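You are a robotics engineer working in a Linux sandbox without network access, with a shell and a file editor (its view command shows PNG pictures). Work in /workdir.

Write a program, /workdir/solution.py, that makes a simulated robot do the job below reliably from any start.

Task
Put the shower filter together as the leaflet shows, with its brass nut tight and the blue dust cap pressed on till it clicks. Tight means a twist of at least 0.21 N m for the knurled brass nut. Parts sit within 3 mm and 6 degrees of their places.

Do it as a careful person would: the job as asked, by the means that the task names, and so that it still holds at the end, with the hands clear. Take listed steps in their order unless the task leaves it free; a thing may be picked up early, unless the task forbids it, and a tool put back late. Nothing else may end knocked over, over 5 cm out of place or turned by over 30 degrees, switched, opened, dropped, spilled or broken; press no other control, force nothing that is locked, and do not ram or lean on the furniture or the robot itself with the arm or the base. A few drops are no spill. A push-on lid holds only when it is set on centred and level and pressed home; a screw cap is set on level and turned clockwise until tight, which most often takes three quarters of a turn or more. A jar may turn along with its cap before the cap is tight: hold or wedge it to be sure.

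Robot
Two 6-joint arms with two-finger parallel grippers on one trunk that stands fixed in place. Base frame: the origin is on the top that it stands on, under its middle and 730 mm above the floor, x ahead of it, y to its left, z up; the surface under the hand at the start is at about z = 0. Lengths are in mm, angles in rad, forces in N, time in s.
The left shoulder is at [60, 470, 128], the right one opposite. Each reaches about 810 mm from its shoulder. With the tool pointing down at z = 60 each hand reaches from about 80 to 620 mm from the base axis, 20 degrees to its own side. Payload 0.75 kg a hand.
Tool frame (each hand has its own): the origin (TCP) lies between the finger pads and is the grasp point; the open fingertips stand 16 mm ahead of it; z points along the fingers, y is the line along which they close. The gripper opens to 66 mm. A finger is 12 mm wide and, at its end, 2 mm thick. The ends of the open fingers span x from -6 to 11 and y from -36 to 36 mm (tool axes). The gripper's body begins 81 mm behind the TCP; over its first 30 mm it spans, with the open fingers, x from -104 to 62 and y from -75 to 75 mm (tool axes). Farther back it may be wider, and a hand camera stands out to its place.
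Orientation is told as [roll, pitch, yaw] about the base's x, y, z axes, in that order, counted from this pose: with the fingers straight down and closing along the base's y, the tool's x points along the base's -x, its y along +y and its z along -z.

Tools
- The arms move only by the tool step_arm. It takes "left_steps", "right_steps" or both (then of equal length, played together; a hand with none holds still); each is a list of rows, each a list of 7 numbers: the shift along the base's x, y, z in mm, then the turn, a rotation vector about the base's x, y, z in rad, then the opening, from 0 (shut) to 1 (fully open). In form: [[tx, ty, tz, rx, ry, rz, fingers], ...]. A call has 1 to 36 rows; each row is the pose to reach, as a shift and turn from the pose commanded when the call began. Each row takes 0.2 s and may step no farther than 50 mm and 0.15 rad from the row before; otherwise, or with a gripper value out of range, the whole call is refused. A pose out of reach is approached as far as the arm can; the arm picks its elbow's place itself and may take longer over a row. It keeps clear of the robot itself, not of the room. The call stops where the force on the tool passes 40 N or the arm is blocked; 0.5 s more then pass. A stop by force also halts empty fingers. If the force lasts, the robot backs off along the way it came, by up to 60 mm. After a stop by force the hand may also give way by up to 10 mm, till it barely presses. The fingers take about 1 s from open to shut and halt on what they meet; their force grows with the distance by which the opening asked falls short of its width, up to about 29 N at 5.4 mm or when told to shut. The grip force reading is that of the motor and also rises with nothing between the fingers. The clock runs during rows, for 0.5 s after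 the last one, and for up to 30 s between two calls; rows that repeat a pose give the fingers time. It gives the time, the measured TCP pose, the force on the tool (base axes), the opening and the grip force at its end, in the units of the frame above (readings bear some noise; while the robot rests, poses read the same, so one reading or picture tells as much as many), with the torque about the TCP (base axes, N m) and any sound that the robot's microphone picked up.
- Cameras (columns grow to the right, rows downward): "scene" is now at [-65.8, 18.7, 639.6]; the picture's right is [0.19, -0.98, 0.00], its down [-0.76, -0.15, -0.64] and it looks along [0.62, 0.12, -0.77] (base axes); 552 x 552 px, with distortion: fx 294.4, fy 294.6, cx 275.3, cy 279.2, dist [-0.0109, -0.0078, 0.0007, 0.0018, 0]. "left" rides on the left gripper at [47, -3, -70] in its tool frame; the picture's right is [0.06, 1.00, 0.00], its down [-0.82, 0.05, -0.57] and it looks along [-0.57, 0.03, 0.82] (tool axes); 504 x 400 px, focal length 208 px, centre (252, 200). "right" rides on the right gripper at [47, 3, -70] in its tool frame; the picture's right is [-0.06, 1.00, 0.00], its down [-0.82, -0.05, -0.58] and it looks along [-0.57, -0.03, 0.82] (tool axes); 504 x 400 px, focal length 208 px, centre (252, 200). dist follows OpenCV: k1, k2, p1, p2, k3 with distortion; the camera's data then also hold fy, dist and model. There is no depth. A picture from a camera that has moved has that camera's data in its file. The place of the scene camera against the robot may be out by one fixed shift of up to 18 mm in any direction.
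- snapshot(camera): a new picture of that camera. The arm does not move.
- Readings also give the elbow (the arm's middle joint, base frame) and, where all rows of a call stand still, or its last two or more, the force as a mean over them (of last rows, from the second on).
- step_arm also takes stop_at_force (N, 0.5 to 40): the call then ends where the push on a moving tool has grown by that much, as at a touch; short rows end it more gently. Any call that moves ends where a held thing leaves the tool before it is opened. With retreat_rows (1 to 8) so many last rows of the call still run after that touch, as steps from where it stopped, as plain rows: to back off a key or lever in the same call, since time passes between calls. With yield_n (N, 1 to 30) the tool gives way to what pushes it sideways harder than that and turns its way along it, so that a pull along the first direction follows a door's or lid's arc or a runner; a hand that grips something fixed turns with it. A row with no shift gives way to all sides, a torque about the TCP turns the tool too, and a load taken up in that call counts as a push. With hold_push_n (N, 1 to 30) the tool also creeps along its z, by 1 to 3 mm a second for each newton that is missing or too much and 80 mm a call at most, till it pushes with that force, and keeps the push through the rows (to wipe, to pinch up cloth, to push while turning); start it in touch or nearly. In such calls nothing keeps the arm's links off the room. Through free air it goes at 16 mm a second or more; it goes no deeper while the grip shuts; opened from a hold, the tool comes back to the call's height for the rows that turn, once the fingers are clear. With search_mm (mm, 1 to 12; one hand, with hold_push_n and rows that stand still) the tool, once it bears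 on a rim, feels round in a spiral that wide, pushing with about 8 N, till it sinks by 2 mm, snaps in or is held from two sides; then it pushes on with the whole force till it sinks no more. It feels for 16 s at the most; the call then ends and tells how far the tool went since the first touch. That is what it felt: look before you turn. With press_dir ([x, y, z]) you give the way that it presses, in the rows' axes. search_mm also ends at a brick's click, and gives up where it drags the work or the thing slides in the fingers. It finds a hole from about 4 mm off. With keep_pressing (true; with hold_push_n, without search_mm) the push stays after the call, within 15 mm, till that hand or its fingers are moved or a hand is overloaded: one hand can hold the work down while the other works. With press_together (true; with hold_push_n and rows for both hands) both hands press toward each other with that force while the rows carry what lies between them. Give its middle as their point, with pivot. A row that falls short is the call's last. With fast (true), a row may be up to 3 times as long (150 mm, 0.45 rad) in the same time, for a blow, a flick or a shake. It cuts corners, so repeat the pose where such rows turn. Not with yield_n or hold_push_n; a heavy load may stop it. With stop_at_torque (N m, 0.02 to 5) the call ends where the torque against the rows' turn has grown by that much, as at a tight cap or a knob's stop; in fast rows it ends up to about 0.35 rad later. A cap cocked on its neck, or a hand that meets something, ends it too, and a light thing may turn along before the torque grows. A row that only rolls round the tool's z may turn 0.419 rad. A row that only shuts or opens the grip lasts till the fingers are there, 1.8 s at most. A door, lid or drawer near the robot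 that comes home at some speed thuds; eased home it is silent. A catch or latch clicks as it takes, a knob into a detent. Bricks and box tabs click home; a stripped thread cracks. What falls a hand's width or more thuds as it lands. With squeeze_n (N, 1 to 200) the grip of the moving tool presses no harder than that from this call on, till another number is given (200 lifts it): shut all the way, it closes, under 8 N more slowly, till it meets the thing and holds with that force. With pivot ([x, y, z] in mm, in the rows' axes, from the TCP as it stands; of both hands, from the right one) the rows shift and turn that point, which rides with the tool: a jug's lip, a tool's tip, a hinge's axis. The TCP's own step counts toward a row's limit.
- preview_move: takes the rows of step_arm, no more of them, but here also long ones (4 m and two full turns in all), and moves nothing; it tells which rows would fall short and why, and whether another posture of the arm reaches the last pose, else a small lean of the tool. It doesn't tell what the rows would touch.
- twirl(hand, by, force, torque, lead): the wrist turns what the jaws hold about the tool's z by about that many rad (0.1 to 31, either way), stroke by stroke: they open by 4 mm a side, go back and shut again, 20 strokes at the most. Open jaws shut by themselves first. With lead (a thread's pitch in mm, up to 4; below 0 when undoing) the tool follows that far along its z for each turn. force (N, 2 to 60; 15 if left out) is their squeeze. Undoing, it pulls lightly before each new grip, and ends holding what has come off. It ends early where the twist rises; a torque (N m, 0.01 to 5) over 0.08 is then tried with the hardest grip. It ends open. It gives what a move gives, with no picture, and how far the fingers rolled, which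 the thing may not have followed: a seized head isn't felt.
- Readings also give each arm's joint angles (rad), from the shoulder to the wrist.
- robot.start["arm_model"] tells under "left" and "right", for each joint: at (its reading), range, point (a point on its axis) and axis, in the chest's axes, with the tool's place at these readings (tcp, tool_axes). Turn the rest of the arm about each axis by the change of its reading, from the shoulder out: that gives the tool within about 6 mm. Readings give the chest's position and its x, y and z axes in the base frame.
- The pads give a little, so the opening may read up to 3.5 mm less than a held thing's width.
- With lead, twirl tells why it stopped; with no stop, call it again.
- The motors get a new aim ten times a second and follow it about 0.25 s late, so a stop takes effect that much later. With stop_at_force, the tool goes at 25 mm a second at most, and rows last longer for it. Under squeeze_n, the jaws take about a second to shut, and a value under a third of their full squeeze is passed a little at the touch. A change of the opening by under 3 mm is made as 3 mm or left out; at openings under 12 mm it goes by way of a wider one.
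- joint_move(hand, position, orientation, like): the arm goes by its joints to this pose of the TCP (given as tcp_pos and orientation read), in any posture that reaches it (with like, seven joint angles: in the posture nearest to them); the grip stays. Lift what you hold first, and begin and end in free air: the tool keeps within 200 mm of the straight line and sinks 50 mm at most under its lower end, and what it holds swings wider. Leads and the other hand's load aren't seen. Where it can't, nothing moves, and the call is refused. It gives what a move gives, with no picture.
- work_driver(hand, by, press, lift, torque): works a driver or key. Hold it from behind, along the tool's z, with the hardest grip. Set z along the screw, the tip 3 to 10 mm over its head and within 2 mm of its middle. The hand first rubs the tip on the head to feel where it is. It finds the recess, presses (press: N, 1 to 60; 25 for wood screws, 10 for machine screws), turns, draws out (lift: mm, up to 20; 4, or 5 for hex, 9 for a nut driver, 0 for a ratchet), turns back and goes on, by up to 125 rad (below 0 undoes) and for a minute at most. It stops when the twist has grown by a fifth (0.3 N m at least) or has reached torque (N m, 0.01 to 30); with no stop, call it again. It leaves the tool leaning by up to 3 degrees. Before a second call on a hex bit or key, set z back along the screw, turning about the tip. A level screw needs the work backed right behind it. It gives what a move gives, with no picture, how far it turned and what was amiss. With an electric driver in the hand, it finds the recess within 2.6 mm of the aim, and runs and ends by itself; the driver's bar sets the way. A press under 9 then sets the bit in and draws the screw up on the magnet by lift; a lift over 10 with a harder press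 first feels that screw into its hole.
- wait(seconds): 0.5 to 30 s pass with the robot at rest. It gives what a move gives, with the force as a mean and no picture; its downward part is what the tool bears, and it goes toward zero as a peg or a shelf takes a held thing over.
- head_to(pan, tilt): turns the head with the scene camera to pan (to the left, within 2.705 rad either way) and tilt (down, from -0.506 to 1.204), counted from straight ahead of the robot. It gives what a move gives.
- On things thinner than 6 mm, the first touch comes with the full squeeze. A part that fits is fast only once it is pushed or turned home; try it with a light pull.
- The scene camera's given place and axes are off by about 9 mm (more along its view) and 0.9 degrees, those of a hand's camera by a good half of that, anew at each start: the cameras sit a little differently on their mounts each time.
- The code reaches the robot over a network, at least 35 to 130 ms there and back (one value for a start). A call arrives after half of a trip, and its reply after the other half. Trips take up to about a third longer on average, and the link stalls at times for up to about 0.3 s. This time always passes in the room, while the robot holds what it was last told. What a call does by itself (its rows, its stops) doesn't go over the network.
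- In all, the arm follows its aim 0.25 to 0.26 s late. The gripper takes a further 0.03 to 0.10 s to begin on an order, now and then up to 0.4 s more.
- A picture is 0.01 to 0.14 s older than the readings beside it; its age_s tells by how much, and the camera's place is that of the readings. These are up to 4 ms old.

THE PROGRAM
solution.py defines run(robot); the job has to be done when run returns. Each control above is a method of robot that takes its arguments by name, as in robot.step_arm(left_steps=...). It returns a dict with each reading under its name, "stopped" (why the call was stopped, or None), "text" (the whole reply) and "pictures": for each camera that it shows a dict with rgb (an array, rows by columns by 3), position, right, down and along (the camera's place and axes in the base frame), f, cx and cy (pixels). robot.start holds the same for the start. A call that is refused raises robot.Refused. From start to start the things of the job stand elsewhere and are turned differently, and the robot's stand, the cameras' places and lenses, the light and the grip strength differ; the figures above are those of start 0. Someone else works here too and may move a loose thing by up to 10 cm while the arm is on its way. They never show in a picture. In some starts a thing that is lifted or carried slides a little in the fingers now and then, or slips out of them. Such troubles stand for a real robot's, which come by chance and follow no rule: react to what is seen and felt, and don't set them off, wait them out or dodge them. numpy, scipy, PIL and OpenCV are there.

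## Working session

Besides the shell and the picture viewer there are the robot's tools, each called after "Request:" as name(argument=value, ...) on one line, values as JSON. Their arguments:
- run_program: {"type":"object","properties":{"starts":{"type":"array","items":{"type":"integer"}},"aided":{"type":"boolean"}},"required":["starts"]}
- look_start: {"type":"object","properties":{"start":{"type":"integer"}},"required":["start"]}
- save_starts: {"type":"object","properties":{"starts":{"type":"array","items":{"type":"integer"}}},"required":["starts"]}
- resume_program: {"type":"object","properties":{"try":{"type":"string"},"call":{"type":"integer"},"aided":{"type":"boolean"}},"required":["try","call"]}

Start 0 reads:
time: 0.0
left_tcp_pos: [366.8, 316.5, 253.2]
left_orientation: [0.005, 0.007, 0.0]
left_force: [0.0, 0.5, 0.0]
left_torque: [0.01, -0.01, -0.01]
left_finger_gap: 66.0
left_grasp_force: 0.1
left_joint angles: [0.464, -0.045, 0.0, 1.541, -0.002, 1.656, 0.463]
left_elbow: [101.0, 449.0, 429.9]
right_tcp_pos: [286.9, -42.6, 255.9]
right_orientation: [-0.012, 0.007, 0.001]
right_force: [1.1, -0.2, 0.1]
right_torque: [-0.01, -0.05, 0.03]
right_finger_gap: 66.0
right_grasp_force: 0.0
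right_joint angles: [1.082, 0.531, 0.0, 0.703, 0.002, 1.922, 1.08]
right_elbow: [155.0, -290.9, 356.9]
chest position: [-0.2, 0.1, 128.1]
chest axes: [[1.0, 0.0, 0.0], [0.0, 1.0, 0.0], [0.0, 0.0, 1.0]]
head pan, tilt: [0.195, 0.883]
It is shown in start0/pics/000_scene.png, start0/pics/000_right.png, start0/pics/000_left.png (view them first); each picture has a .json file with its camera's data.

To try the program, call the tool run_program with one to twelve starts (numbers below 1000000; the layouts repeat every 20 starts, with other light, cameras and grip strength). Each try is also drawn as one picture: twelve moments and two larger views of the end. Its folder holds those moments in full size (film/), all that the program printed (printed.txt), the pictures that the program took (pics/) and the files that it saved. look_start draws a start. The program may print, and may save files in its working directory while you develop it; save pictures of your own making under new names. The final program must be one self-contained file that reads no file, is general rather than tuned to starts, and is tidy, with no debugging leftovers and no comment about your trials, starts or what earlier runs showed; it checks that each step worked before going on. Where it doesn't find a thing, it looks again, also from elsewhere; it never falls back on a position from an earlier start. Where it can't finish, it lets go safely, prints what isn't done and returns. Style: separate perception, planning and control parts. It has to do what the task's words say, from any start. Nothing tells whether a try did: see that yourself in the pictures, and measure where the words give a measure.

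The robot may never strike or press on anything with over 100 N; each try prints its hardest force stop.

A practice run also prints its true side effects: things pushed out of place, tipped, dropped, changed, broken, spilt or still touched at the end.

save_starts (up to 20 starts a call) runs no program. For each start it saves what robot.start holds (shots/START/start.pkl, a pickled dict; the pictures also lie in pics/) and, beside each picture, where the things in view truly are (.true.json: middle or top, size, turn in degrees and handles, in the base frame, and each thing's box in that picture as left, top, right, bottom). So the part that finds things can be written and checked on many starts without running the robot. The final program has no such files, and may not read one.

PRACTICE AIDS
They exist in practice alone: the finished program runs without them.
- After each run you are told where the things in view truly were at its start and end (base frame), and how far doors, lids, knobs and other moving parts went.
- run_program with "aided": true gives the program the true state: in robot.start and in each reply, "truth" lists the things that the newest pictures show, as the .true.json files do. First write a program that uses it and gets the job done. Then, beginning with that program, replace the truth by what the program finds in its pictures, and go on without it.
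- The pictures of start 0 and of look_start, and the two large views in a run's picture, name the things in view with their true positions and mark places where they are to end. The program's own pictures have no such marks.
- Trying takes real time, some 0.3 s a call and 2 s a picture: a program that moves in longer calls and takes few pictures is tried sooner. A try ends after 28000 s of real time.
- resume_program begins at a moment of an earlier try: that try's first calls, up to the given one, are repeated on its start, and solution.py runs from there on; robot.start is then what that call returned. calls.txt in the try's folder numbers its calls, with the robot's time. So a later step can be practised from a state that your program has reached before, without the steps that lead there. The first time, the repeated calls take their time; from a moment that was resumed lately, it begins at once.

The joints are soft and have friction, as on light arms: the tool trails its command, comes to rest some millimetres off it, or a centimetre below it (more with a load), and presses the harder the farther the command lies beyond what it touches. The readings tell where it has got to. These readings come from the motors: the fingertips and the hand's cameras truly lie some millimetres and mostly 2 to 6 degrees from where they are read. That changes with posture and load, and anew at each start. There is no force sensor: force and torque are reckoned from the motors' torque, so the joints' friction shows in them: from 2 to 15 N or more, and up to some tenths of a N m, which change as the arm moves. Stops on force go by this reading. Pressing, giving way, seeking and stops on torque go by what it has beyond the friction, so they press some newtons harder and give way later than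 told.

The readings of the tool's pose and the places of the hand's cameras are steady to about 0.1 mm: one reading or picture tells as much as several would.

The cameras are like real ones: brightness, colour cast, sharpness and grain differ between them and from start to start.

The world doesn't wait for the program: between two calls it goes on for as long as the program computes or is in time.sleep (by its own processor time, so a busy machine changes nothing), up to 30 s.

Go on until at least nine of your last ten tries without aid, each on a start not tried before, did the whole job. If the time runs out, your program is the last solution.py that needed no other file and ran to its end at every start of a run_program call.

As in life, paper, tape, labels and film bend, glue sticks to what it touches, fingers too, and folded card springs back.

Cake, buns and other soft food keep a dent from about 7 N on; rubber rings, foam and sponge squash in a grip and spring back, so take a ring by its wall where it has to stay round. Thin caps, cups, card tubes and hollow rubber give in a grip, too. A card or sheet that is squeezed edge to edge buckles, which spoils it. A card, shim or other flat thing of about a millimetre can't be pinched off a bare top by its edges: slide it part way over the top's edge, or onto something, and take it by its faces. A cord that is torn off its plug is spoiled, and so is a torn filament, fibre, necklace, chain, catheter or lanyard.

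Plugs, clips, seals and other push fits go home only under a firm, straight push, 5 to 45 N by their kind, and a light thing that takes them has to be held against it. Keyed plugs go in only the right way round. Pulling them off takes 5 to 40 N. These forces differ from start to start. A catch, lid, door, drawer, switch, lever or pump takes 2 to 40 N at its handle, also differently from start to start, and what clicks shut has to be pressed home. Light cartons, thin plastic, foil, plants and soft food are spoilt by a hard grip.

```bash
cd /workdir; ls -laR . | head -50; cat start0/pics/*.json; nproc; python3 -V; pip list 2>/dev/null
```

```text
.:
total 16
drwxr-xr-x  4 agent agent 4096 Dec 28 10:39 .
drwxr-xr-x 22 root  root  4096 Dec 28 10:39 ..
drwxr-xr-x  2 agent agent 4096 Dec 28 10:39 pics
drwxr-xr-x  3 agent agent 4096 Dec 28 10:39 start0

./pics:
total 8
drwxr-xr-x 2 agent agent 4096 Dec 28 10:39 .
drwxr-xr-x 4 agent agent 4096 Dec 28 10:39 ..

./start0:
total 12
drwxr-xr-x 3 agent agent 4096 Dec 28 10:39 .
drwxr-xr-x 4 agent agent 4096 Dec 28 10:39 ..
drwxr-xr-x 2 agent agent 4096 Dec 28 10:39 pics

./start0/pics:
total 968
drwxr-xr-x 2 agent agent   4096 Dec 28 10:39 .
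drwxr-xr-x 3 agent agent   4096 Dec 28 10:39 ..
-rw-r--r-- 1 agent agent    194 Jan  1  1970 000_left.json
-rw-r--r-- 1 agent agent 249260 Jan  1  1970 000_left.png
-rw-r--r-- 1 agent agent    197 Jan  1  1970 000_right.json
-rw-r--r-- 1 agent agent 330009 Jan  1  1970 000_right.png
-rw-r--r-- 1 agent agent    273 Jan  1  1970 000_scene.json
-rw-r--r-- 1 agent agent 388849 Jan  1  1970 000_scene.png
{"position": [320.6, 313.3, 323.3], "right": [-0.0595, 0.9982, 0.0052], "down": [0.8207, 0.046, 0.5695], "along": [0.5682, 0.0381, -0.8219], "f": 208.5, "cx": 252.0, "cy": 200.0, "age_s": 0.033}{"position": [240.1, -39.3, 326.5], "right": [0.0578, 0.9982, -0.0137], "down": [0.8203, -0.0397, 0.5705], "along": [0.5689, -0.0442, -0.8212], "f": 208.5, "cx": 252.0, "cy": 200.0, "age_s": 0.052}{"position": [-65.8, 18.7, 639.6], "right": [0.1947, -0.9809, 0.0], "down": [-0.7575, -0.1503, -0.6353], "along": [0.6232, 0.1237, -0.7722], "f": 294.4, "cx": 275.3, "cy": 279.2, "fy": 294.6, "dist": [-0.0109, -0.0078, 0.0007, 0.0018, 0], "model": "radial", "age_s": 0.032}2
Python 3.13.15
```

View /workdir/start0/pics/000_scene.png

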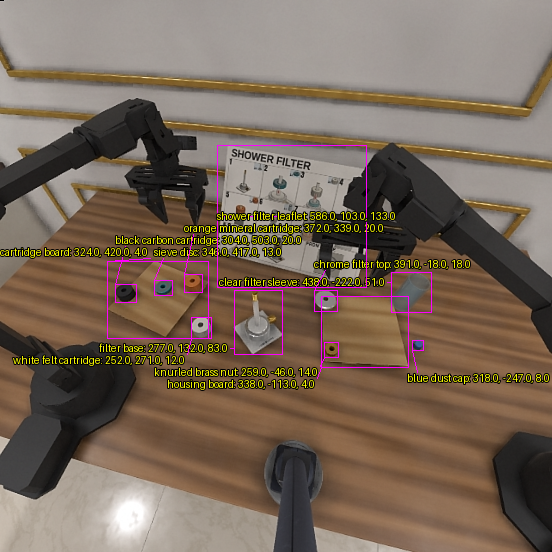

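View /workdir/start0/pics/000_right.png

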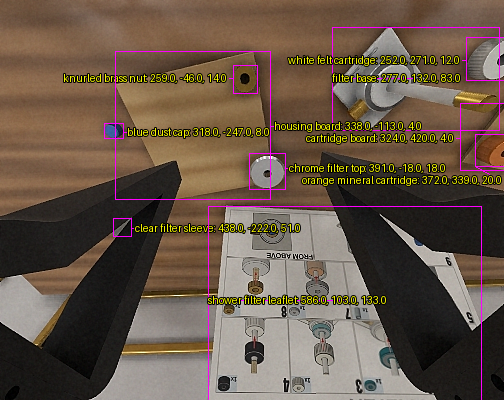

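View /workdir/start0/pics/000_left.png

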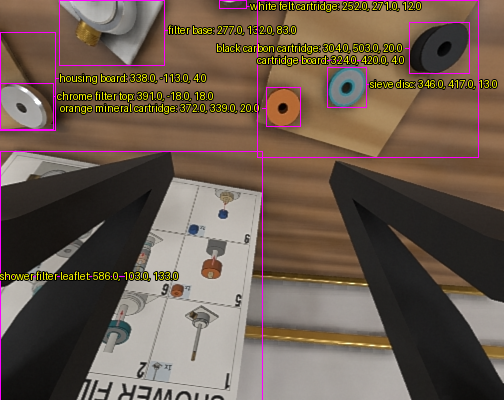

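Request:
save_starts(starts=[0,1,2,3,4,5,6,7,8,9,10,11,12,13,14,15,16,17,18,19])

```text
shots/0: start.pkl, pics/000_scene.true.json, pics/000_right.true.json, pics/000_left.true.json
shots/1: start.pkl, pics/000_scene.true.json, pics/000_right.true.json, pics/000_left.true.json
shots/2: start.pkl, pics/000_scene.true.json, pics/000_right.true.json, pics/000_left.true.json
shots/3: start.pkl, pics/000_scene.true.json, pics/000_right.true.json, pics/000_left.true.json
shots/4: start.pkl, pics/000_scene.true.json, pics/000_right.true.json, pics/000_left.true.json
shots/5: start.pkl, pics/000_scene.true.json, pics/000_right.true.json, pics/000_left.true.json
shots/6: start.pkl, pics/000_scene.true.json, pics/000_right.true.json, pics/000_left.true.json
shots/7: start.pkl, pics/000_scene.true.json, pics/000_right.true.json, pics/000_left.true.json
shots/8: start.pkl, pics/000_scene.true.json, pics/000_right.true.json, pics/000_left.true.json
shots/9: start.pkl, pics/000_scene.true.json, pics/000_right.true.json, pics/000_left.true.json
shots/10: start.pkl, pics/000_scene.true.json, pics/000_right.true.json, pics/000_left.true.json
shots/11: start.pkl, pics/000_scene.true.json, pics/000_right.true.json, pics/000_left.true.json
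shots/12: start.pkl, pics/000_scene.true.json, pics/000_right.true.json, pics/000_left.true.json
shots/13: start.pkl, pics/000_scene.true.json, pics/000_right.true.json, pics/000_left.true.json
shots/14: start.pkl, pics/000_scene.true.json, pics/000_right.true.json, pics/000_left.true.json
shots/15: start.pkl, pics/000_scene.true.json, pics/000_right.true.json, pics/000_left.true.json
shots/16: start.pkl, pics/000_scene.true.json, pics/000_right.true.json, pics/000_left.true.json
shots/17: start.pkl, pics/000_scene.true.json, pics/000_right.true.json, pics/000_left.true.json
shots/18: start.pkl, pics/000_scene.true.json, pics/000_right.true.json, pics/000_left.true.json
shots/19: start.pkl, pics/000_scene.true.json, pics/000_right.true.json, pics/000_left.true.json
```

```bash
cd /workdir; ls -R shots | head -30; cat shots/0/pics/*scene*.true.json; python3 -c "
import numpy, scipy, cv2, PIL; print(numpy.__version__, scipy.__version__, cv2.__version__, PIL.__version__)"; free -g; which gcc g++; python3 -c "import matplotlib"; python3 -c "import torch"; python3 -c "import mujoco"
```

```text
shots:
0
1
10
11
12
13
14
15
16
17
18
19
2
3
4
5
6
7
8
9

shots/0:
pics
start.pkl

shots/0/pics:
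000_left.json
000_left.png
000_left.true.json
{"time_s": 0.0, "things": [{"name": "filter base", "centre": [277.0, 132.0, 83.0], "size": [94.0, 88.0, 166.0], "yaw": -42.0, "tilt": 0, "foot_top_z": [0.0, 166.0], "box": [234, 290, 282, 354]}, {"name": "sieve disc", "centre": [346.0, 417.0, 13.0], "size": [44.0, 44.0, 10.0], "yaw": -20.0, "tilt": 0, "foot_top_z": [8.0, 18.0], "box": [154, 280, 172, 295]}, {"name": "white felt cartridge", "centre": [252.0, 271.0, 12.0], "size": [43.0, 43.0, 24.0], "yaw": 4.0, "tilt": 0, "foot_top_z": [0.0, 24.0], "box": [191, 317, 211, 338]}, {"name": "black carbon cartridge", "centre": [304.0, 503.0, 20.0], "size": [43.0, 43.0, 24.0], "yaw": 168.0, "tilt": 0, "foot_top_z": [8.0, 32.0], "box": [115, 284, 136, 302]}, {"name": "orange mineral cartridge", "centre": [372.0, 339.0, 20.0], "size": [43.0, 43.0, 24.0], "yaw": 165.0, "tilt": 0, "foot_top_z": [8.0, 32.0], "box": [184, 274, 202, 292]}, {"name": "clear filter sleeve", "centre": [438.0, -222.0, 51.0], "size": [56.0, 56.0, 94.0], "yaw": 45.0, "tilt": 10, "foot_top_z": [-2.0, 104.0], "box": [391, 272, 431, 312]}, {"name": "chrome filter top", "centre": [391.0, -18.0, 18.0], "size": [58.0, 58.0, 19.0], "yaw": -18.0, "tilt": 0, "foot_top_z": [8.0, 27.0], "box": [314, 290, 337, 311]}, {"name": "knurled brass nut", "centre": [259.0, -46.0, 14.0], "size": [30.0, 29.0, 12.0], "yaw": -64.0, "tilt": 0, "foot_top_z": [8.0, 20.0], "box": [324, 342, 338, 357]}, {"name": "blue dust cap", "centre": [318.0, -247.0, 8.0], "size": [20.0, 20.0, 15.0], "yaw": -60.0, "tilt": 0, "foot_top_z": [0.0, 15.0], "box": [412, 340, 423, 350]}, {"name": "housing board", "centre": [338.0, -113.0, 4.0], "size": [190.0, 190.0, 8.0], "yaw": -81.0, "tilt": 0, "foot_top_z": [0.0, 8.0], "box": [321, 296, 408, 367]}, {"name":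 "cartridge board", "centre": [324.0, 420.0, 4.0], "size": [190.0, 190.0, 8.0], "yaw": -103.0, "tilt": 0, "foot_top_z": [0.0, 8.0], "box": [107, 261, 208, 338]}, {"name": "shower filter leaflet", "centre": [586.0, 103.0, 133.0], "size": [420.0, 193.0, 265.0], "yaw": -97.0, "tilt": 0, "foot_top_z": [0.0, 265.0], "box": [217, 145, 366, 287]}]}2.3.5 1.16.1 4.12.0 12.3.0
               total        used        free      shared  buff/cache   available
Mem:               3           0           3           0           0           3
Swap:              0           0           0which: no gcc in (/usr/local/sbin:/usr/local/bin:/usr/sbin:/usr/bin:/sbin:/bin)
which: no g++ in (/usr/local/sbin:/usr/local/bin:/usr/sbin:/usr/bin:/sbin:/bin)
Traceback (most recent call last):
  File "<string>", line 1, in <module>
    import matplotlib
ModuleNotFoundError: No module named 'matplotlib'
Traceback (most recent call last):
  File "<string>", line 1, in <module>
    import torch
ModuleNotFoundError: No module named 'torch'
```

```bash
cd /workdir; python3 - <<'E'
import pickle, json, numpy as np
s=pickle.load(open('shots/0/start.pkl','rb'))
for k,v in s.items():
    if k=='pictures':
        for c,p in v.items(): print(c,{a:(b.shape if a=='rgb' else b) for a,b in p.items()})
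    else: print(k,repr(v))
for i in range(20):
    t=json.load(open(f'shots/{i}/pics/000_scene.true.json'))['things']
    s=pickle.load(open(f'shots/{i}/start.pkl','rb'))
    print('---',i, s['left_tcp_pos'], s['right_tcp_pos'], s['pictures']['scene']['position'], s['pictures']['scene']['f'],s['pictures']['left']['f'],s['pictures']['left']['rgb'].shape)
    for x in t: print('  ',x['name'],x['centre'],x['size'],x['yaw'],x['tilt'],x['foot_top_z'])
E
```

```text
stopped None
text 'time: 0.0\nleft_tcp_pos: [366.8, 316.5, 253.2]\nleft_orientation: [0.005, 0.007, 0.0]\nleft_force: [0.0, 0.5, 0.0]\nleft_torque: [0.01, -0.01, -0.01]\nleft_finger_gap: 66.0\nleft_grasp_force: 0.1\nleft_joint angles: [0.464, -0.045, 0.0, 1.541, -0.002, 1.656, 0.463]\nleft_elbow: [101.0, 449.0, 429.9]\nright_tcp_pos: [286.9, -42.6, 255.9]\nright_orientation: [-0.012, 0.007, 0.001]\nright_force: [1.1, -0.2, 0.1]\nright_torque: [-0.01, -0.05, 0.03]\nright_finger_gap: 66.0\nright_grasp_force: 0.0\nright_joint angles: [1.082, 0.531, 0.0, 0.703, 0.002, 1.922, 1.08]\nright_elbow: [155.0, -290.9, 356.9]\nchest position: [-0.2, 0.1, 128.1]\nchest axes: [[1.0, 0.0, 0.0], [0.0, 1.0, 0.0], [0.0, 0.0, 1.0]]\nhead pan, tilt: [0.195, 0.883]'
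time 0.0
left_tcp_pos [366.8, 316.5, 253.2]
left_orientation [0.005, 0.007, 0.0]
left_force [0.0, 0.5, 0.0]
left_torque [0.01, -0.01, -0.01]
left_finger_gap 66.0
left_grasp_force 0.1
left_joint angles [0.464, -0.045, 0.0, 1.541, -0.002, 1.656, 0.463]
left_elbow [101.0, 449.0, 429.9]
right_tcp_pos [286.9, -42.6, 255.9]
right_orientation [-0.012, 0.007, 0.001]
right_force [1.1, -0.2, 0.1]
right_torque [-0.01, -0.05, 0.03]
right_finger_gap 66.0
right_grasp_force 0.0
right_joint angles [1.082, 0.531, 0.0, 0.703, 0.002, 1.922, 1.08]
right_elbow [155.0, -290.9, 356.9]
chest position [-0.2, 0.1, 128.1]
chest axes [[1.0, 0.0, 0.0], [0.0, 1.0, 0.0], [0.0, 0.0, 1.0]]
head pan, tilt [0.195, 0.883]
scene {'position': array([-65.8,  18.7, 639.6]), 'right': array([ 0.1947, -0.9809,  0.    ]), 'down': array([-0.7575, -0.1503, -0.6353]), 'along': array([ 0.6232,  0.1237, -0.7722]), 'f': 294.4, 'cx': 275.3, 'cy': 279.2, 'fy': 294.6, 'dist': array([-0.0109, -0.0078,  0.0007,  0.0018,  0.    ]), 'model': 'radial', 'age_s': 0.032, 'rgb': (552, 552, 3)}
right {'position': array([240.1, -39.3, 326.5]), 'right': array([ 0.0578,  0.9982, -0.0137]), 'down': array([ 0.8203, -0.0397,  0.5705]), 'along': array([ 0.5689, -0.0442, -0.8212]), 'f': 208.5, 'cx': 252.0, 'cy': 200.0, 'age_s': 0.052, 'rgb': (400, 504, 3)}
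left {'position': array([320.6, 313.3, 323.3]), 'right': array([-0.0595,  0.9982,  0.0052]), 'down': array([0.8207, 0.046 , 0.5695]), 'along': array([ 0.5682,  0.0381, -0.8219]), 'f': 208.5, 'cx': 252.0, 'cy': 200.0, 'age_s': 0.033, 'rgb': (400, 504, 3)}
arm_model {'left': {'at': [0.46496, -0.0452, 0.00017, 1.54113, -0.00157, 1.65579, 0.46338], 'range': [[-3.05433, 3.05433], [-1.81514, 1.22173], [0.0, 0.0], [0.03491, 3.10669], [-3.05433, 3.05433], [-1.8326, 2.19911], [-3.05433, 3.05433]], 'point': [[60.0, 470.0, -48.0], [60.0, 470.0, 0.0], [60.0, 470.0, 0.0], [101.0, 449.4, 302.4], [279.3, 360.0, 317.4], [368.4, 315.3, 324.9], [367.6, 315.9, 220.1]], 'axis': [[0.0, 0.0, -1.0], [0.4484, 0.8938, 0.0], [0.0, 0.0, 0.0], [0.4484, 0.8938, 0.0], [-0.8913, 0.4472, -0.0748], [0.4483, 0.8939, 0.0016], [0.0083, -0.0059, 0.9999]], 'slides': [False, False, False, False, False, False, False], 'tcp': [366.9, 316.4, 125.1], 'tool_axes': [[-1.0, 0.0007, 0.0075], [0.0008, 1.0, 0.0059], [-0.0075, 0.0059, -1.0]]}, 'right': {'at': [1.08263, 0.53075, 0.0, 0.70389, 0.00087, 1.92073, 1.08071], 'range': [[-3.05433, 3.05433], [-1.81514, 1.22173], [0.0, 0.0], [0.03491, 3.10669], [-3.05433, 3.05433], [-1.8326, 2.19911], [-3.05433, 3.05433]], 'point': [[60.0, -470.0, -48.0], [60.0, -470.0, 0.0], [60.0, -470.0, 0.0], [155.3, -290.5, 228.6], [243.8, -123.8, 294.6], [288.1, -40.4, 327.6], [287.4, -41.6, 222.8]], 'axis': [[0.0, 0.0, 1.0], [-0.8832, 0.469, 0.0], [0.0, 0.0, 0.0], [-0.8832, 0.469, 0.0], [0.4427, 0.8338, 0.3298], [-0.8834, 0.4687, 0.0008], [-0.0072, -0.0119, -0.9999]], 'slides': [False, False, False, False, False, False, False], 'tcp': [286.8, -42.7, 127.8], 'tool_axes': [[-1.0, -0.0015, 0.0065], [-0.0015, 0.9999, -0.0118], [-0.0064, -0.0119, -0.9999]]}}
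--- 0 [366.8, 316.5, 253.2] [286.9, -42.6, 255.9] [-65.8  18.7 639.6] 294.4 208.5 (400, 504, 3)
   filter base [277.0, 132.0, 83.0] [94.0, 88.0, 166.0] -42.0 0 [0.0, 166.0]
   sieve disc [346.0, 417.0, 13.0] [44.0, 44.0, 10.0] -20.0 0 [8.0, 18.0]
   white felt cartridge [252.0, 271.0, 12.0] [43.0, 43.0, 24.0] 4.0 0 [0.0, 24.0]
   black carbon cartridge [304.0, 503.0, 20.0] [43.0, 43.0, 24.0] 168.0 0 [8.0, 32.0]
   orange mineral cartridge [372.0, 339.0, 20.0] [43.0, 43.0, 24.0] 165.0 0 [8.0, 32.0]
   clear filter sleeve [438.0, -222.0, 51.0] [56.0, 56.0, 94.0] 45.0 10 [-2.0, 104.0]
   chrome filter top [391.0, -18.0, 18.0] [58.0, 58.0, 19.0] -18.0 0 [8.0, 27.0]
   knurled brass nut [259.0, -46.0, 14.0] [30.0, 29.0, 12.0] -64.0 0 [8.0, 20.0]
   blue dust cap [318.0, -247.0, 8.0] [20.0, 20.0, 15.0] -60.0 0 [0.0, 15.0]
   housing board [338.0, -113.0, 4.0] [190.0, 190.0, 8.0] -81.0 0 [0.0, 8.0]
   cartridge board [324.0, 420.0, 4.0] [190.0, 190.0, 8.0] -103.0 0 [0.0, 8.0]
   shower filter leaflet [586.0, 103.0, 133.0] [420.0, 193.0, 265.0] -97.0 0 [0.0, 265.0]
--- 1 [328.1, 134.6, 277.5] [335.5, -112.0, 230.1] [-69.   14.5 635. ] 305.7 208.5 (400, 504, 3)
   filter base [335.0, 15.0, 83.0] [94.0, 88.0, 166.0] -131.0 0 [0.0, 166.0]
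   sieve disc [343.0, 330.0, 13.0] [44.0, 44.0, 10.0] -118.0 0 [8.0, 18.0]
   white felt cartridge [271.0, 177.0, 12.0] [43.0, 43.0, 24.0] 13.0 0 [0.0, 24.0]
   black carbon cartridge [253.0, 369.0, 20.0] [43.0, 43.0, 24.0] 173.0 0 [8.0, 32.0]
   orange mineral cartridge [398.0, 214.0, 20.0] [43.0, 43.0, 24.0] 94.0 0 [8.0, 32.0]
   clear filter sleeve [333.0, -162.0, 55.0] [56.0, 56.0, 94.0] 140.0 0 [8.0, 102.0]
   chrome filter top [430.0, -118.0, 14.0] [58.0, 58.0, 19.0] 159.0 13 [-3.0, 31.0]
   knurled brass nut [454.0, -213.0, 6.0] [30.0, 29.0, 12.0] 124.0 0 [0.0, 12.0]
   blue dust cap [217.0, -249.0, 8.0] [20.0, 20.0, 15.0] -94.0 0 [0.0, 15.0]
   housing board [335.0, -230.0, 4.0] [190.0, 190.0, 8.0] -90.0 0 [0.0, 8.0]
   cartridge board [323.0, 298.0, 4.0] [190.0, 190.0, 8.0] -96.0 0 [0.0, 8.0]
   shower filter leaflet [592.0, 74.0, 133.0] [420.0, 193.0, 265.0] -90.0 0 [0.0, 265.0]
--- 2 [328.5, 133.0, 230.1] [325.4, -140.2, 276.0] [-68.8  -3.2 634.1] 306.2 208.5 (400, 504, 3)
   filter base [376.0, 46.0, 83.0] [94.0, 88.0, 166.0] 99.0 0 [0.0, 166.0]
   sieve disc [384.0, 391.0, 13.0] [44.0, 44.0, 10.0] -148.0 0 [8.0, 18.0]
   white felt cartridge [269.0, 247.0, 20.0] [43.0, 43.0, 24.0] -36.0 0 [8.0, 32.0]
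   black carbon cartridge [257.0, 342.0, 20.0] [43.0, 43.0, 24.0] -155.0 0 [8.0, 32.0]
   orange mineral cartridge [407.0, 234.0, 20.0] [43.0, 43.0, 24.0] 37.0 0 [8.0, 32.0]
   clear filter sleeve [391.0, -401.0, 27.0] [56.0, 56.0, 94.0] -174.0 90 [-5.0, 60.0]
   chrome filter top [249.0, -191.0, 18.0] [58.0, 58.0, 19.0] 9.0 0 [8.0, 27.0]
   knurled brass nut [363.0, -107.0, 6.0] [30.0, 29.0, 12.0] 163.0 0 [0.0, 12.0]
   blue dust cap [194.0, -271.0, 8.0] [20.0, 20.0, 15.0] -7.0 0 [0.0, 15.0]
   housing board [334.0, -250.0, 4.0] [190.0, 190.0, 8.0] -87.0 0 [0.0, 8.0]
   cartridge board [332.0, 323.0, 4.0] [190.0, 190.0, 8.0] -87.0 0 [0.0, 8.0]
   shower filter leaflet [616.0, 24.0, 133.0] [420.0, 193.0, 265.0] -91.0 0 [0.0, 265.0]
--- 3 [343.6, 88.6, 229.6] [323.3, -143.6, 230.2] [-77.7  -3.4 625.2] 251.2 208.5 (400, 504, 3)
   filter base [145.0, 7.0, 83.0] [94.0, 88.0, 166.0] 121.0 0 [0.0, 166.0]
   sieve disc [216.0, 204.0, 13.0] [44.0, 44.0, 10.0] 106.0 0 [8.0, 18.0]
   white felt cartridge [141.0, 208.0, 20.0] [43.0, 43.0, 24.0] -32.0 0 [8.0, 32.0]
   black carbon cartridge [151.0, 330.0, 20.0] [43.0, 43.0, 24.0] 68.0 0 [8.0, 32.0]
   orange mineral cartridge [338.0, 260.0, 18.0] [43.0, 43.0, 24.0] -97.0 19 [-1.0, 37.0]
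   clear filter sleeve [343.0, -380.0, 51.0] [56.0, 56.0, 94.0] 19.0 10 [-2.0, 104.0]
   chrome filter top [310.0, -165.0, 14.0] [58.0, 58.0, 19.0] 32.0 12 [-4.0, 31.0]
   knurled brass nut [112.0, -181.0, 6.0] [30.0, 29.0, 12.0] 19.0 0 [0.0, 12.0]
   blue dust cap [183.0, -410.0, 8.0] [20.0, 20.0, 15.0] 24.0 0 [0.0, 15.0]
   shower filter leaflet [491.0, -9.0, 133.0] [420.0, 193.0, 265.0] -97.0 0 [0.0, 265.0]
   housing board [235.0, -280.0, 4.0] [190.0, 190.0, 8.0] -90.0 0 [0.0, 8.0]
   cartridge board [235.0, 240.0, 4.0] [190.0, 190.0, 8.0] -90.0 0 [0.0, 8.0]
--- 4 [310.8, 170.5, 264.7] [334.6, -116.4, 230.0] [-7.850e+01 -3.000e-01  6.244e+02] 290.0 208.5 (400, 504, 3)
   filter base [332.0, 15.0, 83.0] [94.0, 88.0, 166.0] 123.0 0 [0.0, 166.0]
   sieve disc [362.0, 409.0, 11.0] [44.0, 44.0, 10.0] 136.0 15 [-2.0, 24.0]
   white felt cartridge [449.0, 294.0, 12.0] [43.0, 43.0, 24.0] -35.0 0 [0.0, 24.0]
   black carbon cartridge [264.0, 406.0, 20.0] [43.0, 43.0, 24.0] 6.0 0 [8.0, 32.0]
   orange mineral cartridge [333.0, 165.0, 12.0] [43.0, 43.0, 24.0] -5.0 0 [0.0, 24.0]
   clear filter sleeve [382.0, -359.0, 51.0] [56.0, 56.0, 94.0] -156.0 9 [-1.0, 102.0]
   chrome filter top [391.0, -136.0, 18.0] [58.0, 58.0, 19.0] 23.0 0 [8.0, 27.0]
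   knurled brass nut [406.0, -275.0, 14.0] [30.0, 29.0, 12.0] -153.0 0 [8.0, 20.0]
   blue dust cap [315.0, -324.0, 16.0] [20.0, 20.0, 15.0] 172.0 0 [8.0, 23.0]
   housing board [334.0, -237.0, 4.0] [190.0, 190.0, 8.0] -83.0 0 [0.0, 8.0]
   cartridge board [326.0, 308.0, 4.0] [190.0, 190.0, 8.0] -95.0 0 [0.0, 8.0]
   shower filter leaflet [588.0, -20.0, 133.0] [420.0, 193.0, 265.0] -92.0 0 [0.0, 265.0]
--- 5 [356.4, 220.1, 230.6] [344.6, -83.1, 229.6] [-82.6   8.4 621.3] 288.9 208.5 (400, 504, 3)
   filter base [315.0, 119.0, 83.0] [94.0, 88.0, 166.0] -77.0 0 [0.0, 166.0]
   sieve disc [257.0, 444.0, 11.0] [44.0, 44.0, 10.0] 124.0 16 [-3.0, 24.0]
   white felt cartridge [359.0, 282.0, 20.0] [43.0, 43.0, 24.0] 53.0 0 [8.0, 32.0]
   black carbon cartridge [263.0, 367.0, 20.0] [43.0, 43.0, 24.0] -36.0 0 [8.0, 32.0]
   orange mineral cartridge [264.0, 237.0, 18.0] [43.0, 43.0, 24.0] -43.0 18 [-3.0, 39.0]
   clear filter sleeve [400.0, -275.0, 51.0] [56.0, 56.0, 94.0] 77.0 9 [-1.0, 102.0]
   chrome filter top [390.0, -57.0, 14.0] [58.0, 58.0, 19.0] -156.0 13 [-4.0, 32.0]
   knurled brass nut [278.0, -298.0, 6.0] [30.0, 29.0, 12.0] -20.0 0 [0.0, 12.0]
   blue dust cap [118.0, -260.0, 8.0] [20.0, 20.0, 15.0] -142.0 0 [0.0, 15.0]
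   housing board [284.0, -161.0, 4.0] [190.0, 190.0, 8.0] -93.0 0 [0.0, 8.0]
   shower filter leaflet [545.0, 102.0, 133.0] [420.0, 193.0, 265.0] -89.0 0 [0.0, 265.0]
   cartridge board [285.0, 340.0, 4.0] [190.0, 190.0, 8.0] -90.0 0 [0.0, 8.0]
--- 6 [323.8, 144.6, 258.2] [336.5, -110.1, 229.9] [-75.8   9.6 627.5] 295.9 208.5 (400, 504, 3)
   filter base [262.0, 56.0, 83.0] [94.0, 88.0, 166.0] 61.0 0 [0.0, 166.0]
   sieve disc [283.0, 348.0, 13.0] [44.0, 44.0, 10.0] -97.0 0 [8.0, 18.0]
   white felt cartridge [136.0, 230.0, 20.0] [43.0, 43.0, 24.0] -7.0 0 [8.0, 32.0]
   black carbon cartridge [258.0, 411.0, 18.0] [43.0, 43.0, 24.0] -140.0 17 [-3.0, 38.0]
   orange mineral cartridge [331.0, 202.0, 17.0] [43.0, 43.0, 24.0] 89.0 14 [-1.0, 34.0]
   clear filter sleeve [347.0, -310.0, 55.0] [56.0, 56.0, 94.0] 9.0 0 [8.0, 102.0]
   chrome filter top [280.0, -168.0, 18.0] [58.0, 58.0, 19.0] 167.0 0 [8.0, 27.0]
   knurled brass nut [204.0, -196.0, 14.0] [30.0, 29.0, 12.0] 63.0 0 [8.0, 20.0]
   blue dust cap [111.0, -250.0, 8.0] [20.0, 20.0, 15.0] -6.0 0 [0.0, 15.0]
   shower filter leaflet [503.0, 42.0, 133.0] [420.0, 193.0, 265.0] -90.0 0 [0.0, 265.0]
   housing board [264.0, -260.0, 4.0] [190.0, 190.0, 8.0] -88.0 0 [0.0, 8.0]
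   cartridge board [233.0, 309.0, 4.0] [190.0, 190.0, 8.0] -97.0 0 [0.0, 8.0]
--- 7 [350.9, 49.7, 228.9] [307.2, -284.3, 338.2] [-67.8 -11.7 636. ] 284.3 208.5 (400, 504, 3)
   filter base [298.0, -59.0, 83.0] [94.0, 88.0, 166.0] -12.0 0 [0.0, 166.0]
   sieve disc [297.0, 305.0, 5.0] [44.0, 44.0, 10.0] -175.0 0 [0.0, 10.0]
   white felt cartridge [330.0, 64.0, 18.0] [43.0, 43.0, 24.0] -134.0 19 [-3.0, 40.0]
   black carbon cartridge [328.0, 210.0, 20.0] [43.0, 43.0, 24.0] -124.0 0 [8.0, 32.0]
   orange mineral cartridge [430.0, 204.0, 19.0] [43.0, 43.0, 24.0] -132.0 22 [-3.0, 42.0]
   clear filter sleeve [381.0, -429.0, 55.0] [56.0, 56.0, 94.0] 92.0 0 [8.0, 102.0]
   chrome filter top [406.0, -247.0, 18.0] [58.0, 58.0, 19.0] 23.0 0 [8.0, 27.0]
   knurled brass nut [311.0, -291.0, 14.0] [30.0, 29.0, 12.0] -60.0 0 [8.0, 20.0]
   blue dust cap [199.0, -413.0, 8.0] [20.0, 20.0, 15.0] -17.0 0 [0.0, 15.0]
   cartridge board [334.0, 167.0, 4.0] [190.0, 190.0, 8.0] -82.0 0 [0.0, 8.0]
   shower filter leaflet [596.0, -83.0, 133.0] [420.0, 193.0, 265.0] -92.0 0 [0.0, 265.0]
   housing board [365.0, -330.0, 4.0] [190.0, 190.0, 8.0] -101.0 0 [0.0, 8.0]
--- 8 [345.6, 79.2, 259.6] [338.6, -245.5, 272.8] [-89.6  -2.  615.8] 251.5 208.5 (400, 504, 3)
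   filter base [179.0, -6.0, 83.0] [94.0, 88.0, 166.0] 13.0 0 [0.0, 166.0]
   sieve disc [226.0, 270.0, 13.0] [44.0, 44.0, 10.0] -177.0 0 [8.0, 18.0]
   white felt cartridge [188.0, 184.0, 20.0] [43.0, 43.0, 24.0] -58.0 0 [8.0, 32.0]
   black carbon cartridge [195.0, 366.0, 17.0] [43.0, 43.0, 24.0] 101.0 14 [-1.0, 34.0]
   orange mineral cartridge [73.0, 185.0, 16.0] [43.0, 43.0, 24.0] -63.0 12 [-2.0, 34.0]
   clear filter sleeve [63.0, -112.0, 51.0] [56.0, 56.0, 94.0] -61.0 9 [-2.0, 103.0]
   chrome filter top [254.0, -230.0, 18.0] [58.0, 58.0, 19.0] -111.0 0 [8.0, 27.0]
   knurled brass nut [225.0, -350.0, 6.0] [30.0, 29.0, 12.0] -159.0 0 [0.0, 12.0]
   blue dust cap [63.0, -342.0, 8.0] [20.0, 20.0, 15.0] 37.0 0 [0.0, 15.0]
   shower filter leaflet [454.0, 44.0, 133.0] [420.0, 193.0, 265.0] -87.0 0 [0.0, 265.0]
   housing board [188.0, -218.0, 4.0] [190.0, 190.0, 8.0] -88.0 0 [0.0, 8.0]
   cartridge board [183.0, 255.0, 4.0] [190.0, 190.0, 8.0] -86.0 0 [0.0, 8.0]
--- 9 [328.7, 132.4, 230.3] [362.4, -209.3, 230.7] [-93.1   4.3 613.4] 255.2 208.5 (400, 504, 3)
   filter base [237.0, -12.0, 83.0] [94.0, 88.0, 166.0] 105.0 0 [0.0, 166.0]
   sieve disc [251.0, 391.0, 13.0] [44.0, 44.0, 10.0] -12.0 0 [8.0, 18.0]
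   white felt cartridge [314.0, 204.0, 17.0] [43.0, 43.0, 24.0] 172.0 16 [-2.0, 37.0]
   black carbon cartridge [169.0, 294.0, 20.0] [43.0, 43.0, 24.0] 168.0 0 [8.0, 32.0]
   orange mineral cartridge [330.0, 305.0, 20.0] [43.0, 43.0, 24.0] 96.0 0 [8.0, 32.0]
   clear filter sleeve [357.0, -332.0, 51.0] [56.0, 56.0, 94.0] -2.0 9 [-1.0, 102.0]
   chrome filter top [160.0, -208.0, 18.0] [58.0, 58.0, 19.0] 62.0 0 [8.0, 27.0]
   knurled brass nut [269.0, -105.0, 6.0] [30.0, 29.0, 12.0] -80.0 0 [0.0, 12.0]
   blue dust cap [214.0, -311.0, 16.0] [20.0, 20.0, 15.0] 40.0 0 [8.0, 23.0]
   shower filter leaflet [512.0, 51.0, 133.0] [420.0, 193.0, 265.0] -89.0 0 [0.0, 265.0]
   housing board [229.0, -239.0, 4.0] [190.0, 190.0, 8.0] -88.0 0 [0.0, 8.0]
   cartridge board [255.0, 296.0, 4.0] [190.0, 190.0, 8.0] -70.0 0 [0.0, 8.0]
--- 10 [380.7, 323.2, 232.1] [345.5, -78.5, 229.2] [-94.5  16.8 613.8] 248.4 208.5 (400, 504, 3)
   filter base [243.0, 132.0, 83.0] [94.0, 88.0, 166.0] 4.0 0 [0.0, 166.0]
   sieve disc [263.0, 319.0, 13.0] [44.0, 44.0, 10.0] -147.0 0 [8.0, 18.0]
   white felt cartridge [328.0, 226.0, 16.0] [43.0, 43.0, 24.0] 151.0 12 [-2.0, 34.0]
   black carbon cartridge [224.0, 458.0, 12.0] [43.0, 43.0, 24.0] -29.0 0 [0.0, 24.0]
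   orange mineral cartridge [409.0, 284.0, 12.0] [43.0, 43.0, 24.0] 83.0 0 [0.0, 24.0]
   clear filter sleeve [231.0, -113.0, 55.0] [56.0, 56.0, 94.0] 83.0 0 [8.0, 102.0]
   chrome filter top [410.0, -188.0, 15.0] [58.0, 58.0, 19.0] 106.0 15 [-3.0, 33.0]
   knurled brass nut [345.0, -147.0, 14.0] [30.0, 29.0, 12.0] -30.0 0 [8.0, 20.0]
   blue dust cap [175.0, -198.0, 8.0] [20.0, 20.0, 15.0] -12.0 0 [0.0, 15.0]
   cartridge board [285.0, 340.0, 4.0] [190.0, 190.0, 8.0] -90.0 0 [0.0, 8.0]
   housing board [303.0, -183.0, 4.0] [190.0, 190.0, 8.0] -88.0 0 [0.0, 8.0]
   shower filter leaflet [557.0, 131.0, 133.0] [420.0, 193.0, 265.0] -90.0 0 [0.0, 265.0]
--- 11 [312.0, 168.2, 231.3] [338.5, -104.9, 230.6] [-64.4   5.6 639.4] 274.8 208.5 (400, 504, 3)
   filter base [389.0, 66.0, 83.0] [94.0, 88.0, 166.0] -128.0 0 [0.0, 166.0]
   sieve disc [383.0, 365.0, 13.0] [44.0, 44.0, 10.0] -58.0 0 [8.0, 18.0]
   white felt cartridge [348.0, 220.0, 17.0] [43.0, 43.0, 24.0] -14.0 14 [-1.0, 34.0]
   black carbon cartridge [303.0, 406.0, 20.0] [43.0, 43.0, 24.0] -135.0 0 [8.0, 32.0]
   orange mineral cartridge [239.0, 227.0, 16.0] [43.0, 43.0, 24.0] 98.0 13 [-1.0, 34.0]
   clear filter sleeve [400.0, -362.0, 51.0] [56.0, 56.0, 94.0] -173.0 11 [-1.0, 103.0]
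   chrome filter top [223.0, -158.0, 10.0] [58.0, 58.0, 19.0] 28.0 0 [0.0, 19.0]
   knurled brass nut [435.0, -111.0, 6.0] [30.0, 29.0, 12.0] -109.0 0 [0.0, 12.0]
   blue dust cap [252.0, -229.0, 16.0] [20.0, 20.0, 15.0] 56.0 0 [8.0, 23.0]
   housing board [345.0, -240.0, 4.0] [190.0, 190.0, 8.0] -93.0 0 [0.0, 8.0]
   cartridge board [315.0, 333.0, 4.0] [190.0, 190.0, 8.0] -95.0 0 [0.0, 8.0]
   shower filter leaflet [592.0, 38.0, 133.0] [420.0, 193.0, 265.0] -83.0 0 [0.0, 265.0]
--- 12 [315.8, 274.1, 255.8] [352.3, -40.6, 228.9] [-72.2  29.2 635.4] 252.8 208.5 (400, 504, 3)
   filter base [330.0, 117.0, 83.0] [94.0, 88.0, 166.0] 78.0 0 [0.0, 166.0]
   sieve disc [343.0, 445.0, 13.0] [44.0, 44.0, 10.0] 118.0 0 [8.0, 18.0]
   white felt cartridge [191.0, 397.0, 18.0] [43.0, 43.0, 24.0] 33.0 20 [-3.0, 40.0]
   black carbon cartridge [314.0, 365.0, 20.0] [43.0, 43.0, 24.0] -103.0 0 [8.0, 32.0]
   orange mineral cartridge [347.0, 262.0, 19.0] [43.0, 43.0, 24.0] 93.0 20 [0.0, 38.0]
   clear filter sleeve [222.0, -74.0, 51.0] [56.0, 56.0, 94.0] 126.0 11 [-2.0, 104.0]
   chrome filter top [382.0, -112.0, 18.0] [58.0, 58.0, 19.0] 49.0 0 [8.0, 27.0]
   knurled brass nut [378.0, -235.0, 14.0] [30.0, 29.0, 12.0] -61.0 0 [8.0, 20.0]
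   blue dust cap [259.0, -197.0, 16.0] [20.0, 20.0, 15.0] -21.0 0 [8.0, 23.0]
   housing board [313.0, -178.0, 4.0] [190.0, 190.0, 8.0] -79.0 0 [0.0, 8.0]
   cartridge board [292.0, 364.0, 4.0] [190.0, 190.0, 8.0] -91.0 0 [0.0, 8.0]
   shower filter leaflet [557.0, 107.0, 133.0] [420.0, 193.0, 265.0] -94.0 0 [0.0, 265.0]
--- 13 [360.1, 213.5, 230.7] [351.1, -47.6, 229.5] [-76.5  10.2 626.9] 259.4 208.5 (400, 504, 3)
   filter base [215.0, 108.0, 83.0] [94.0, 88.0, 166.0] 60.0 0 [0.0, 166.0]
   sieve disc [325.0, 438.0, 12.0] [44.0, 44.0, 10.0] 96.0 21 [-1.0, 26.0]
   white felt cartridge [272.0, 237.0, 18.0] [43.0, 43.0, 24.0] 28.0 17 [-2.0, 38.0]
   black carbon cartridge [210.0, 389.0, 20.0] [43.0, 43.0, 24.0] 115.0 0 [8.0, 32.0]
   orange mineral cartridge [184.0, 225.0, 12.0] [43.0, 43.0, 24.0] -146.0 0 [0.0, 24.0]
   clear filter sleeve [257.0, -99.0, 55.0] [56.0, 56.0, 94.0] -93.0 0 [8.0, 102.0]
   chrome filter top [369.0, -147.0, 18.0] [58.0, 58.0, 19.0] 178.0 0 [8.0, 27.0]
   knurled brass nut [408.0, -237.0, 6.0] [30.0, 29.0, 12.0] 164.0 0 [0.0, 12.0]
   blue dust cap [215.0, -269.0, 16.0] [20.0, 20.0, 15.0] -176.0 0 [8.0, 23.0]
   shower filter leaflet [567.0, 117.0, 133.0] [420.0, 193.0, 265.0] -91.0 0 [0.0, 265.0]
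   housing board [285.0, -180.0, 4.0] [190.0, 190.0, 8.0] -90.0 0 [0.0, 8.0]
   cartridge board [291.0, 341.0, 4.0] [190.0, 190.0, 8.0] -91.0 0 [0.0, 8.0]
--- 14 [310.7, 170.7, 231.2] [334.4, -116.4, 265.4] [-83.2   8.3 620.9] 262.3 208.5 (400, 504, 3)
   filter base [266.0, 47.0, 83.0] [94.0, 88.0, 166.0] -63.0 0 [0.0, 166.0]
   sieve disc [334.0, 383.0, 13.0] [44.0, 44.0, 10.0] -159.0 0 [8.0, 18.0]
   white felt cartridge [262.0, 224.0, 12.0] [43.0, 43.0, 24.0] -28.0 0 [0.0, 24.0]
   black carbon cartridge [252.0, 410.0, 20.0] [43.0, 43.0, 24.0] 62.0 0 [8.0, 32.0]
   orange mineral cartridge [165.0, 237.0, 12.0] [43.0, 43.0, 24.0] 111.0 0 [0.0, 24.0]
   clear filter sleeve [306.0, -274.0, 55.0] [56.0, 56.0, 94.0] 153.0 0 [8.0, 102.0]
   chrome filter top [340.0, -135.0, 18.0] [58.0, 58.0, 19.0] -47.0 0 [8.0, 27.0]
   knurled brass nut [260.0, -135.0, 14.0] [30.0, 29.0, 12.0] 162.0 0 [8.0, 20.0]
   blue dust cap [209.0, -201.0, 16.0] [20.0, 20.0, 15.0] 90.0 0 [8.0, 23.0]
   housing board [283.0, -195.0, 4.0] [190.0, 190.0, 8.0] -86.0 0 [0.0, 8.0]
   shower filter leaflet [548.0, 13.0, 133.0] [420.0, 193.0, 265.0] -96.0 0 [0.0, 265.0]
   cartridge board [283.0, 389.0, 4.0] [190.0, 190.0, 8.0] -109.0 0 [0.0, 8.0]
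--- 15 [309.4, 173.4, 283.7] [334.2, -116.8, 230.2] [-75.4   8.5 627.6] 277.5 208.5 (400, 504, 3)
   filter base [250.0, -16.0, 83.0] [94.0, 88.0, 166.0] -101.0 0 [0.0, 166.0]
   sieve disc [393.0, 352.0, 13.0] [44.0, 44.0, 10.0] 15.0 0 [8.0, 18.0]
   white felt cartridge [354.0, 235.0, 19.0] [43.0, 43.0, 24.0] 33.0 22 [-3.0, 41.0]
   black carbon cartridge [263.0, 448.0, 12.0] [43.0, 43.0, 24.0] -56.0 0 [0.0, 24.0]
   orange mineral cartridge [449.0, 266.0, 19.0] [43.0, 43.0, 24.0] -106.0 21 [-3.0, 40.0]
   clear filter sleeve [354.0, -290.0, 55.0] [56.0, 56.0, 94.0] -37.0 0 [8.0, 102.0]
   chrome filter top [270.0, -157.0, 18.0] [58.0, 58.0, 19.0] 5.0 0 [8.0, 27.0]
   knurled brass nut [422.0, -61.0, 6.0] [30.0, 29.0, 12.0] -40.0 0 [0.0, 12.0]
   blue dust cap [154.0, -277.0, 8.0] [20.0, 20.0, 15.0] 165.0 0 [0.0, 15.0]
   housing board [338.0, -205.0, 4.0] [190.0, 190.0, 8.0] -97.0 0 [0.0, 8.0]
   cartridge board [340.0, 334.0, 4.0] [190.0, 190.0, 8.0] -83.0 0 [0.0, 8.0]
   shower filter leaflet [607.0, 15.0, 133.0] [420.0, 193.0, 265.0] -90.0 0 [0.0, 265.0]
--- 16 [341.2, 95.4, 230.0] [325.5, -140.9, 230.3] [-71.   -2.1 631.6] 249.9 208.5 (400, 504, 3)
   filter base [249.0, -51.0, 83.0] [94.0, 88.0, 166.0] 111.0 0 [0.0, 166.0]
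   sieve disc [275.0, 328.0, 13.0] [44.0, 44.0, 10.0] 45.0 0 [8.0, 18.0]
   white felt cartridge [356.0, 268.0, 20.0] [43.0, 43.0, 24.0] -102.0 0 [8.0, 32.0]
   black carbon cartridge [167.0, 272.0, 20.0] [43.0, 43.0, 24.0] 3.0 0 [8.0, 32.0]
   orange mineral cartridge [295.0, 184.0, 20.0] [43.0, 43.0, 24.0] -176.0 0 [8.0, 32.0]
   clear filter sleeve [248.0, -352.0, 51.0] [56.0, 56.0, 94.0] -87.0 10 [-1.0, 102.0]
   chrome filter top [359.0, -167.0, 16.0] [58.0, 58.0, 19.0] -93.0 17 [-2.0, 33.0]
   knurled brass nut [114.0, -137.0, 6.0] [30.0, 29.0, 12.0] 74.0 0 [0.0, 12.0]
   blue dust cap [98.0, -248.0, 8.0] [20.0, 20.0, 15.0] -103.0 0 [0.0, 15.0]
   shower filter leaflet [515.0, 6.0, 133.0] [420.0, 193.0, 265.0] -88.0 0 [0.0, 265.0]
   housing board [252.0, -229.0, 4.0] [190.0, 190.0, 8.0] -94.0 0 [0.0, 8.0]
   cartridge board [262.0, 257.0, 4.0] [190.0, 190.0, 8.0] -76.0 0 [0.0, 8.0]
--- 17 [328.5, 134.1, 229.8] [332.3, -123.5, 230.5] [-65.7  -0.8 637.4] 259.1 208.5 (400, 504, 3)
   filter base [376.0, 54.0, 83.0] [94.0, 88.0, 166.0] 149.0 0 [0.0, 166.0]
   sieve disc [282.0, 370.0, 13.0] [44.0, 44.0, 10.0] -154.0 0 [8.0, 18.0]
   white felt cartridge [439.0, 243.0, 16.0] [43.0, 43.0, 24.0] 19.0 12 [-1.0, 33.0]
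   black carbon cartridge [263.0, 266.0, 20.0] [43.0, 43.0, 24.0] -60.0 0 [8.0, 32.0]
   orange mineral cartridge [344.0, 218.0, 20.0] [43.0, 43.0, 24.0] 2.0 0 [8.0, 32.0]
   clear filter sleeve [453.0, -344.0, 51.0] [56.0, 56.0, 94.0] -173.0 9 [-2.0, 104.0]
   chrome filter top [342.0, -161.0, 18.0] [58.0, 58.0, 19.0] -158.0 0 [8.0, 27.0]
   knurled brass nut [260.0, -161.0, 12.0] [30.0, 29.0, 12.0] 108.0 29 [-1.0, 26.0]
   blue dust cap [308.0, -257.0, 16.0] [20.0, 20.0, 15.0] -67.0 0 [8.0, 23.0]
   housing board [335.0, -251.0, 4.0] [190.0, 190.0, 8.0] -82.0 0 [0.0, 8.0]
   cartridge board [324.0, 292.0, 4.0] [190.0, 190.0, 8.0] -90.0 0 [0.0, 8.0]
   shower filter leaflet [604.0, 28.0, 133.0] [420.0, 193.0, 265.0] -89.0 0 [0.0, 265.0]
--- 18 [369.7, 248.8, 231.4] [339.2, -102.0, 230.4] [-73.5  11.9 629.9] 264.4 208.5 (400, 504, 3)
   filter base [229.0, 46.0, 83.0] [94.0, 88.0, 166.0] -147.0 0 [0.0, 166.0]
   sieve disc [331.0, 454.0, 13.0] [44.0, 44.0, 10.0] 27.0 0 [8.0, 18.0]
   white felt cartridge [298.0, 271.0, 20.0] [43.0, 43.0, 24.0] 76.0 0 [8.0, 32.0]
   black carbon cartridge [227.0, 418.0, 20.0] [43.0, 43.0, 24.0] 19.0 0 [8.0, 32.0]
   orange mineral cartridge [373.0, 217.0, 12.0] [43.0, 43.0, 24.0] 39.0 0 [0.0, 24.0]
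   clear filter sleeve [390.0, -264.0, 51.0] [56.0, 56.0, 94.0] -158.0 11 [-2.0, 105.0]
   chrome filter top [340.0, -109.0, 18.0] [58.0, 58.0, 19.0] -163.0 0 [8.0, 27.0]
   knurled brass nut [220.0, -138.0, 14.0] [30.0, 29.0, 12.0] 25.0 0 [8.0, 20.0]
   blue dust cap [151.0, -228.0, 8.0] [20.0, 20.0, 15.0] -37.0 180 [0.0, 15.0]
   housing board [289.0, -185.0, 4.0] [190.0, 190.0, 8.0] -106.0 0 [0.0, 8.0]
   cartridge board [281.0, 360.0, 4.0] [190.0, 190.0, 8.0] -85.0 0 [0.0, 8.0]
   shower filter leaflet [556.0, 54.0, 133.0] [420.0, 193.0, 265.0] -90.0 0 [0.0, 265.0]
--- 19 [318.6, 155.4, 275.2] [277.3, -85.8, 268.3] [-84.4   4.8 619.6] 259.5 208.5 (400, 504, 3)
   filter base [228.0, 67.0, 83.0] [94.0, 88.0, 166.0] -105.0 0 [0.0, 166.0]
   sieve disc [201.0, 301.0, 13.0] [44.0, 44.0, 10.0] -54.0 0 [8.0, 18.0]
   white felt cartridge [184.0, 202.0, 20.0] [43.0, 43.0, 24.0] -119.0 0 [8.0, 32.0]
   black carbon cartridge [214.0, 394.0, 12.0] [43.0, 43.0, 24.0] 20.0 0 [0.0, 24.0]
   orange mineral cartridge [347.0, 180.0, 12.0] [43.0, 43.0, 24.0] -111.0 0 [0.0, 24.0]
   clear filter sleeve [341.0, -264.0, 55.0] [56.0, 56.0, 94.0] -95.0 0 [8.0, 102.0]
   chrome filter top [312.0, -106.0, 15.0] [58.0, 58.0, 19.0] 172.0 15 [-2.0, 32.0]
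   knurled brass nut [333.0, -352.0, 6.0] [30.0, 29.0, 12.0] -166.0 0 [0.0, 12.0]
   blue dust cap [92.0, -227.0, 8.0] [20.0, 20.0, 15.0] 44.0 0 [0.0, 15.0]
   housing board [273.0, -209.0, 4.0] [190.0, 190.0, 8.0] -95.0 0 [0.0, 8.0]
   shower filter leaflet [492.0, 7.0, 133.0] [420.0, 193.0, 265.0] -91.0 0 [0.0, 265.0]
   cartridge board [239.0, 276.0, 4.0] [190.0, 190.0, 8.0] -75.0 0 [0.0, 8.0]
```

```bash
cd /workdir; python3 - <<'E'
from PIL import Image
for k in range(5):
    W=Image.new('RGB',(1600,1100))
    for j in range(4):
        i=k*4+j
        im=Image.open(f'shots/{i}/pics/000_scene.png').crop((60,110,500,412)).resize((800,550),Image.LANCZOS)
        W.paste(im,((j%2)*800,(j//2)*550))
    W.save(f'/tmp/sheet{k}.png')
E
```

```text
(no output)
```

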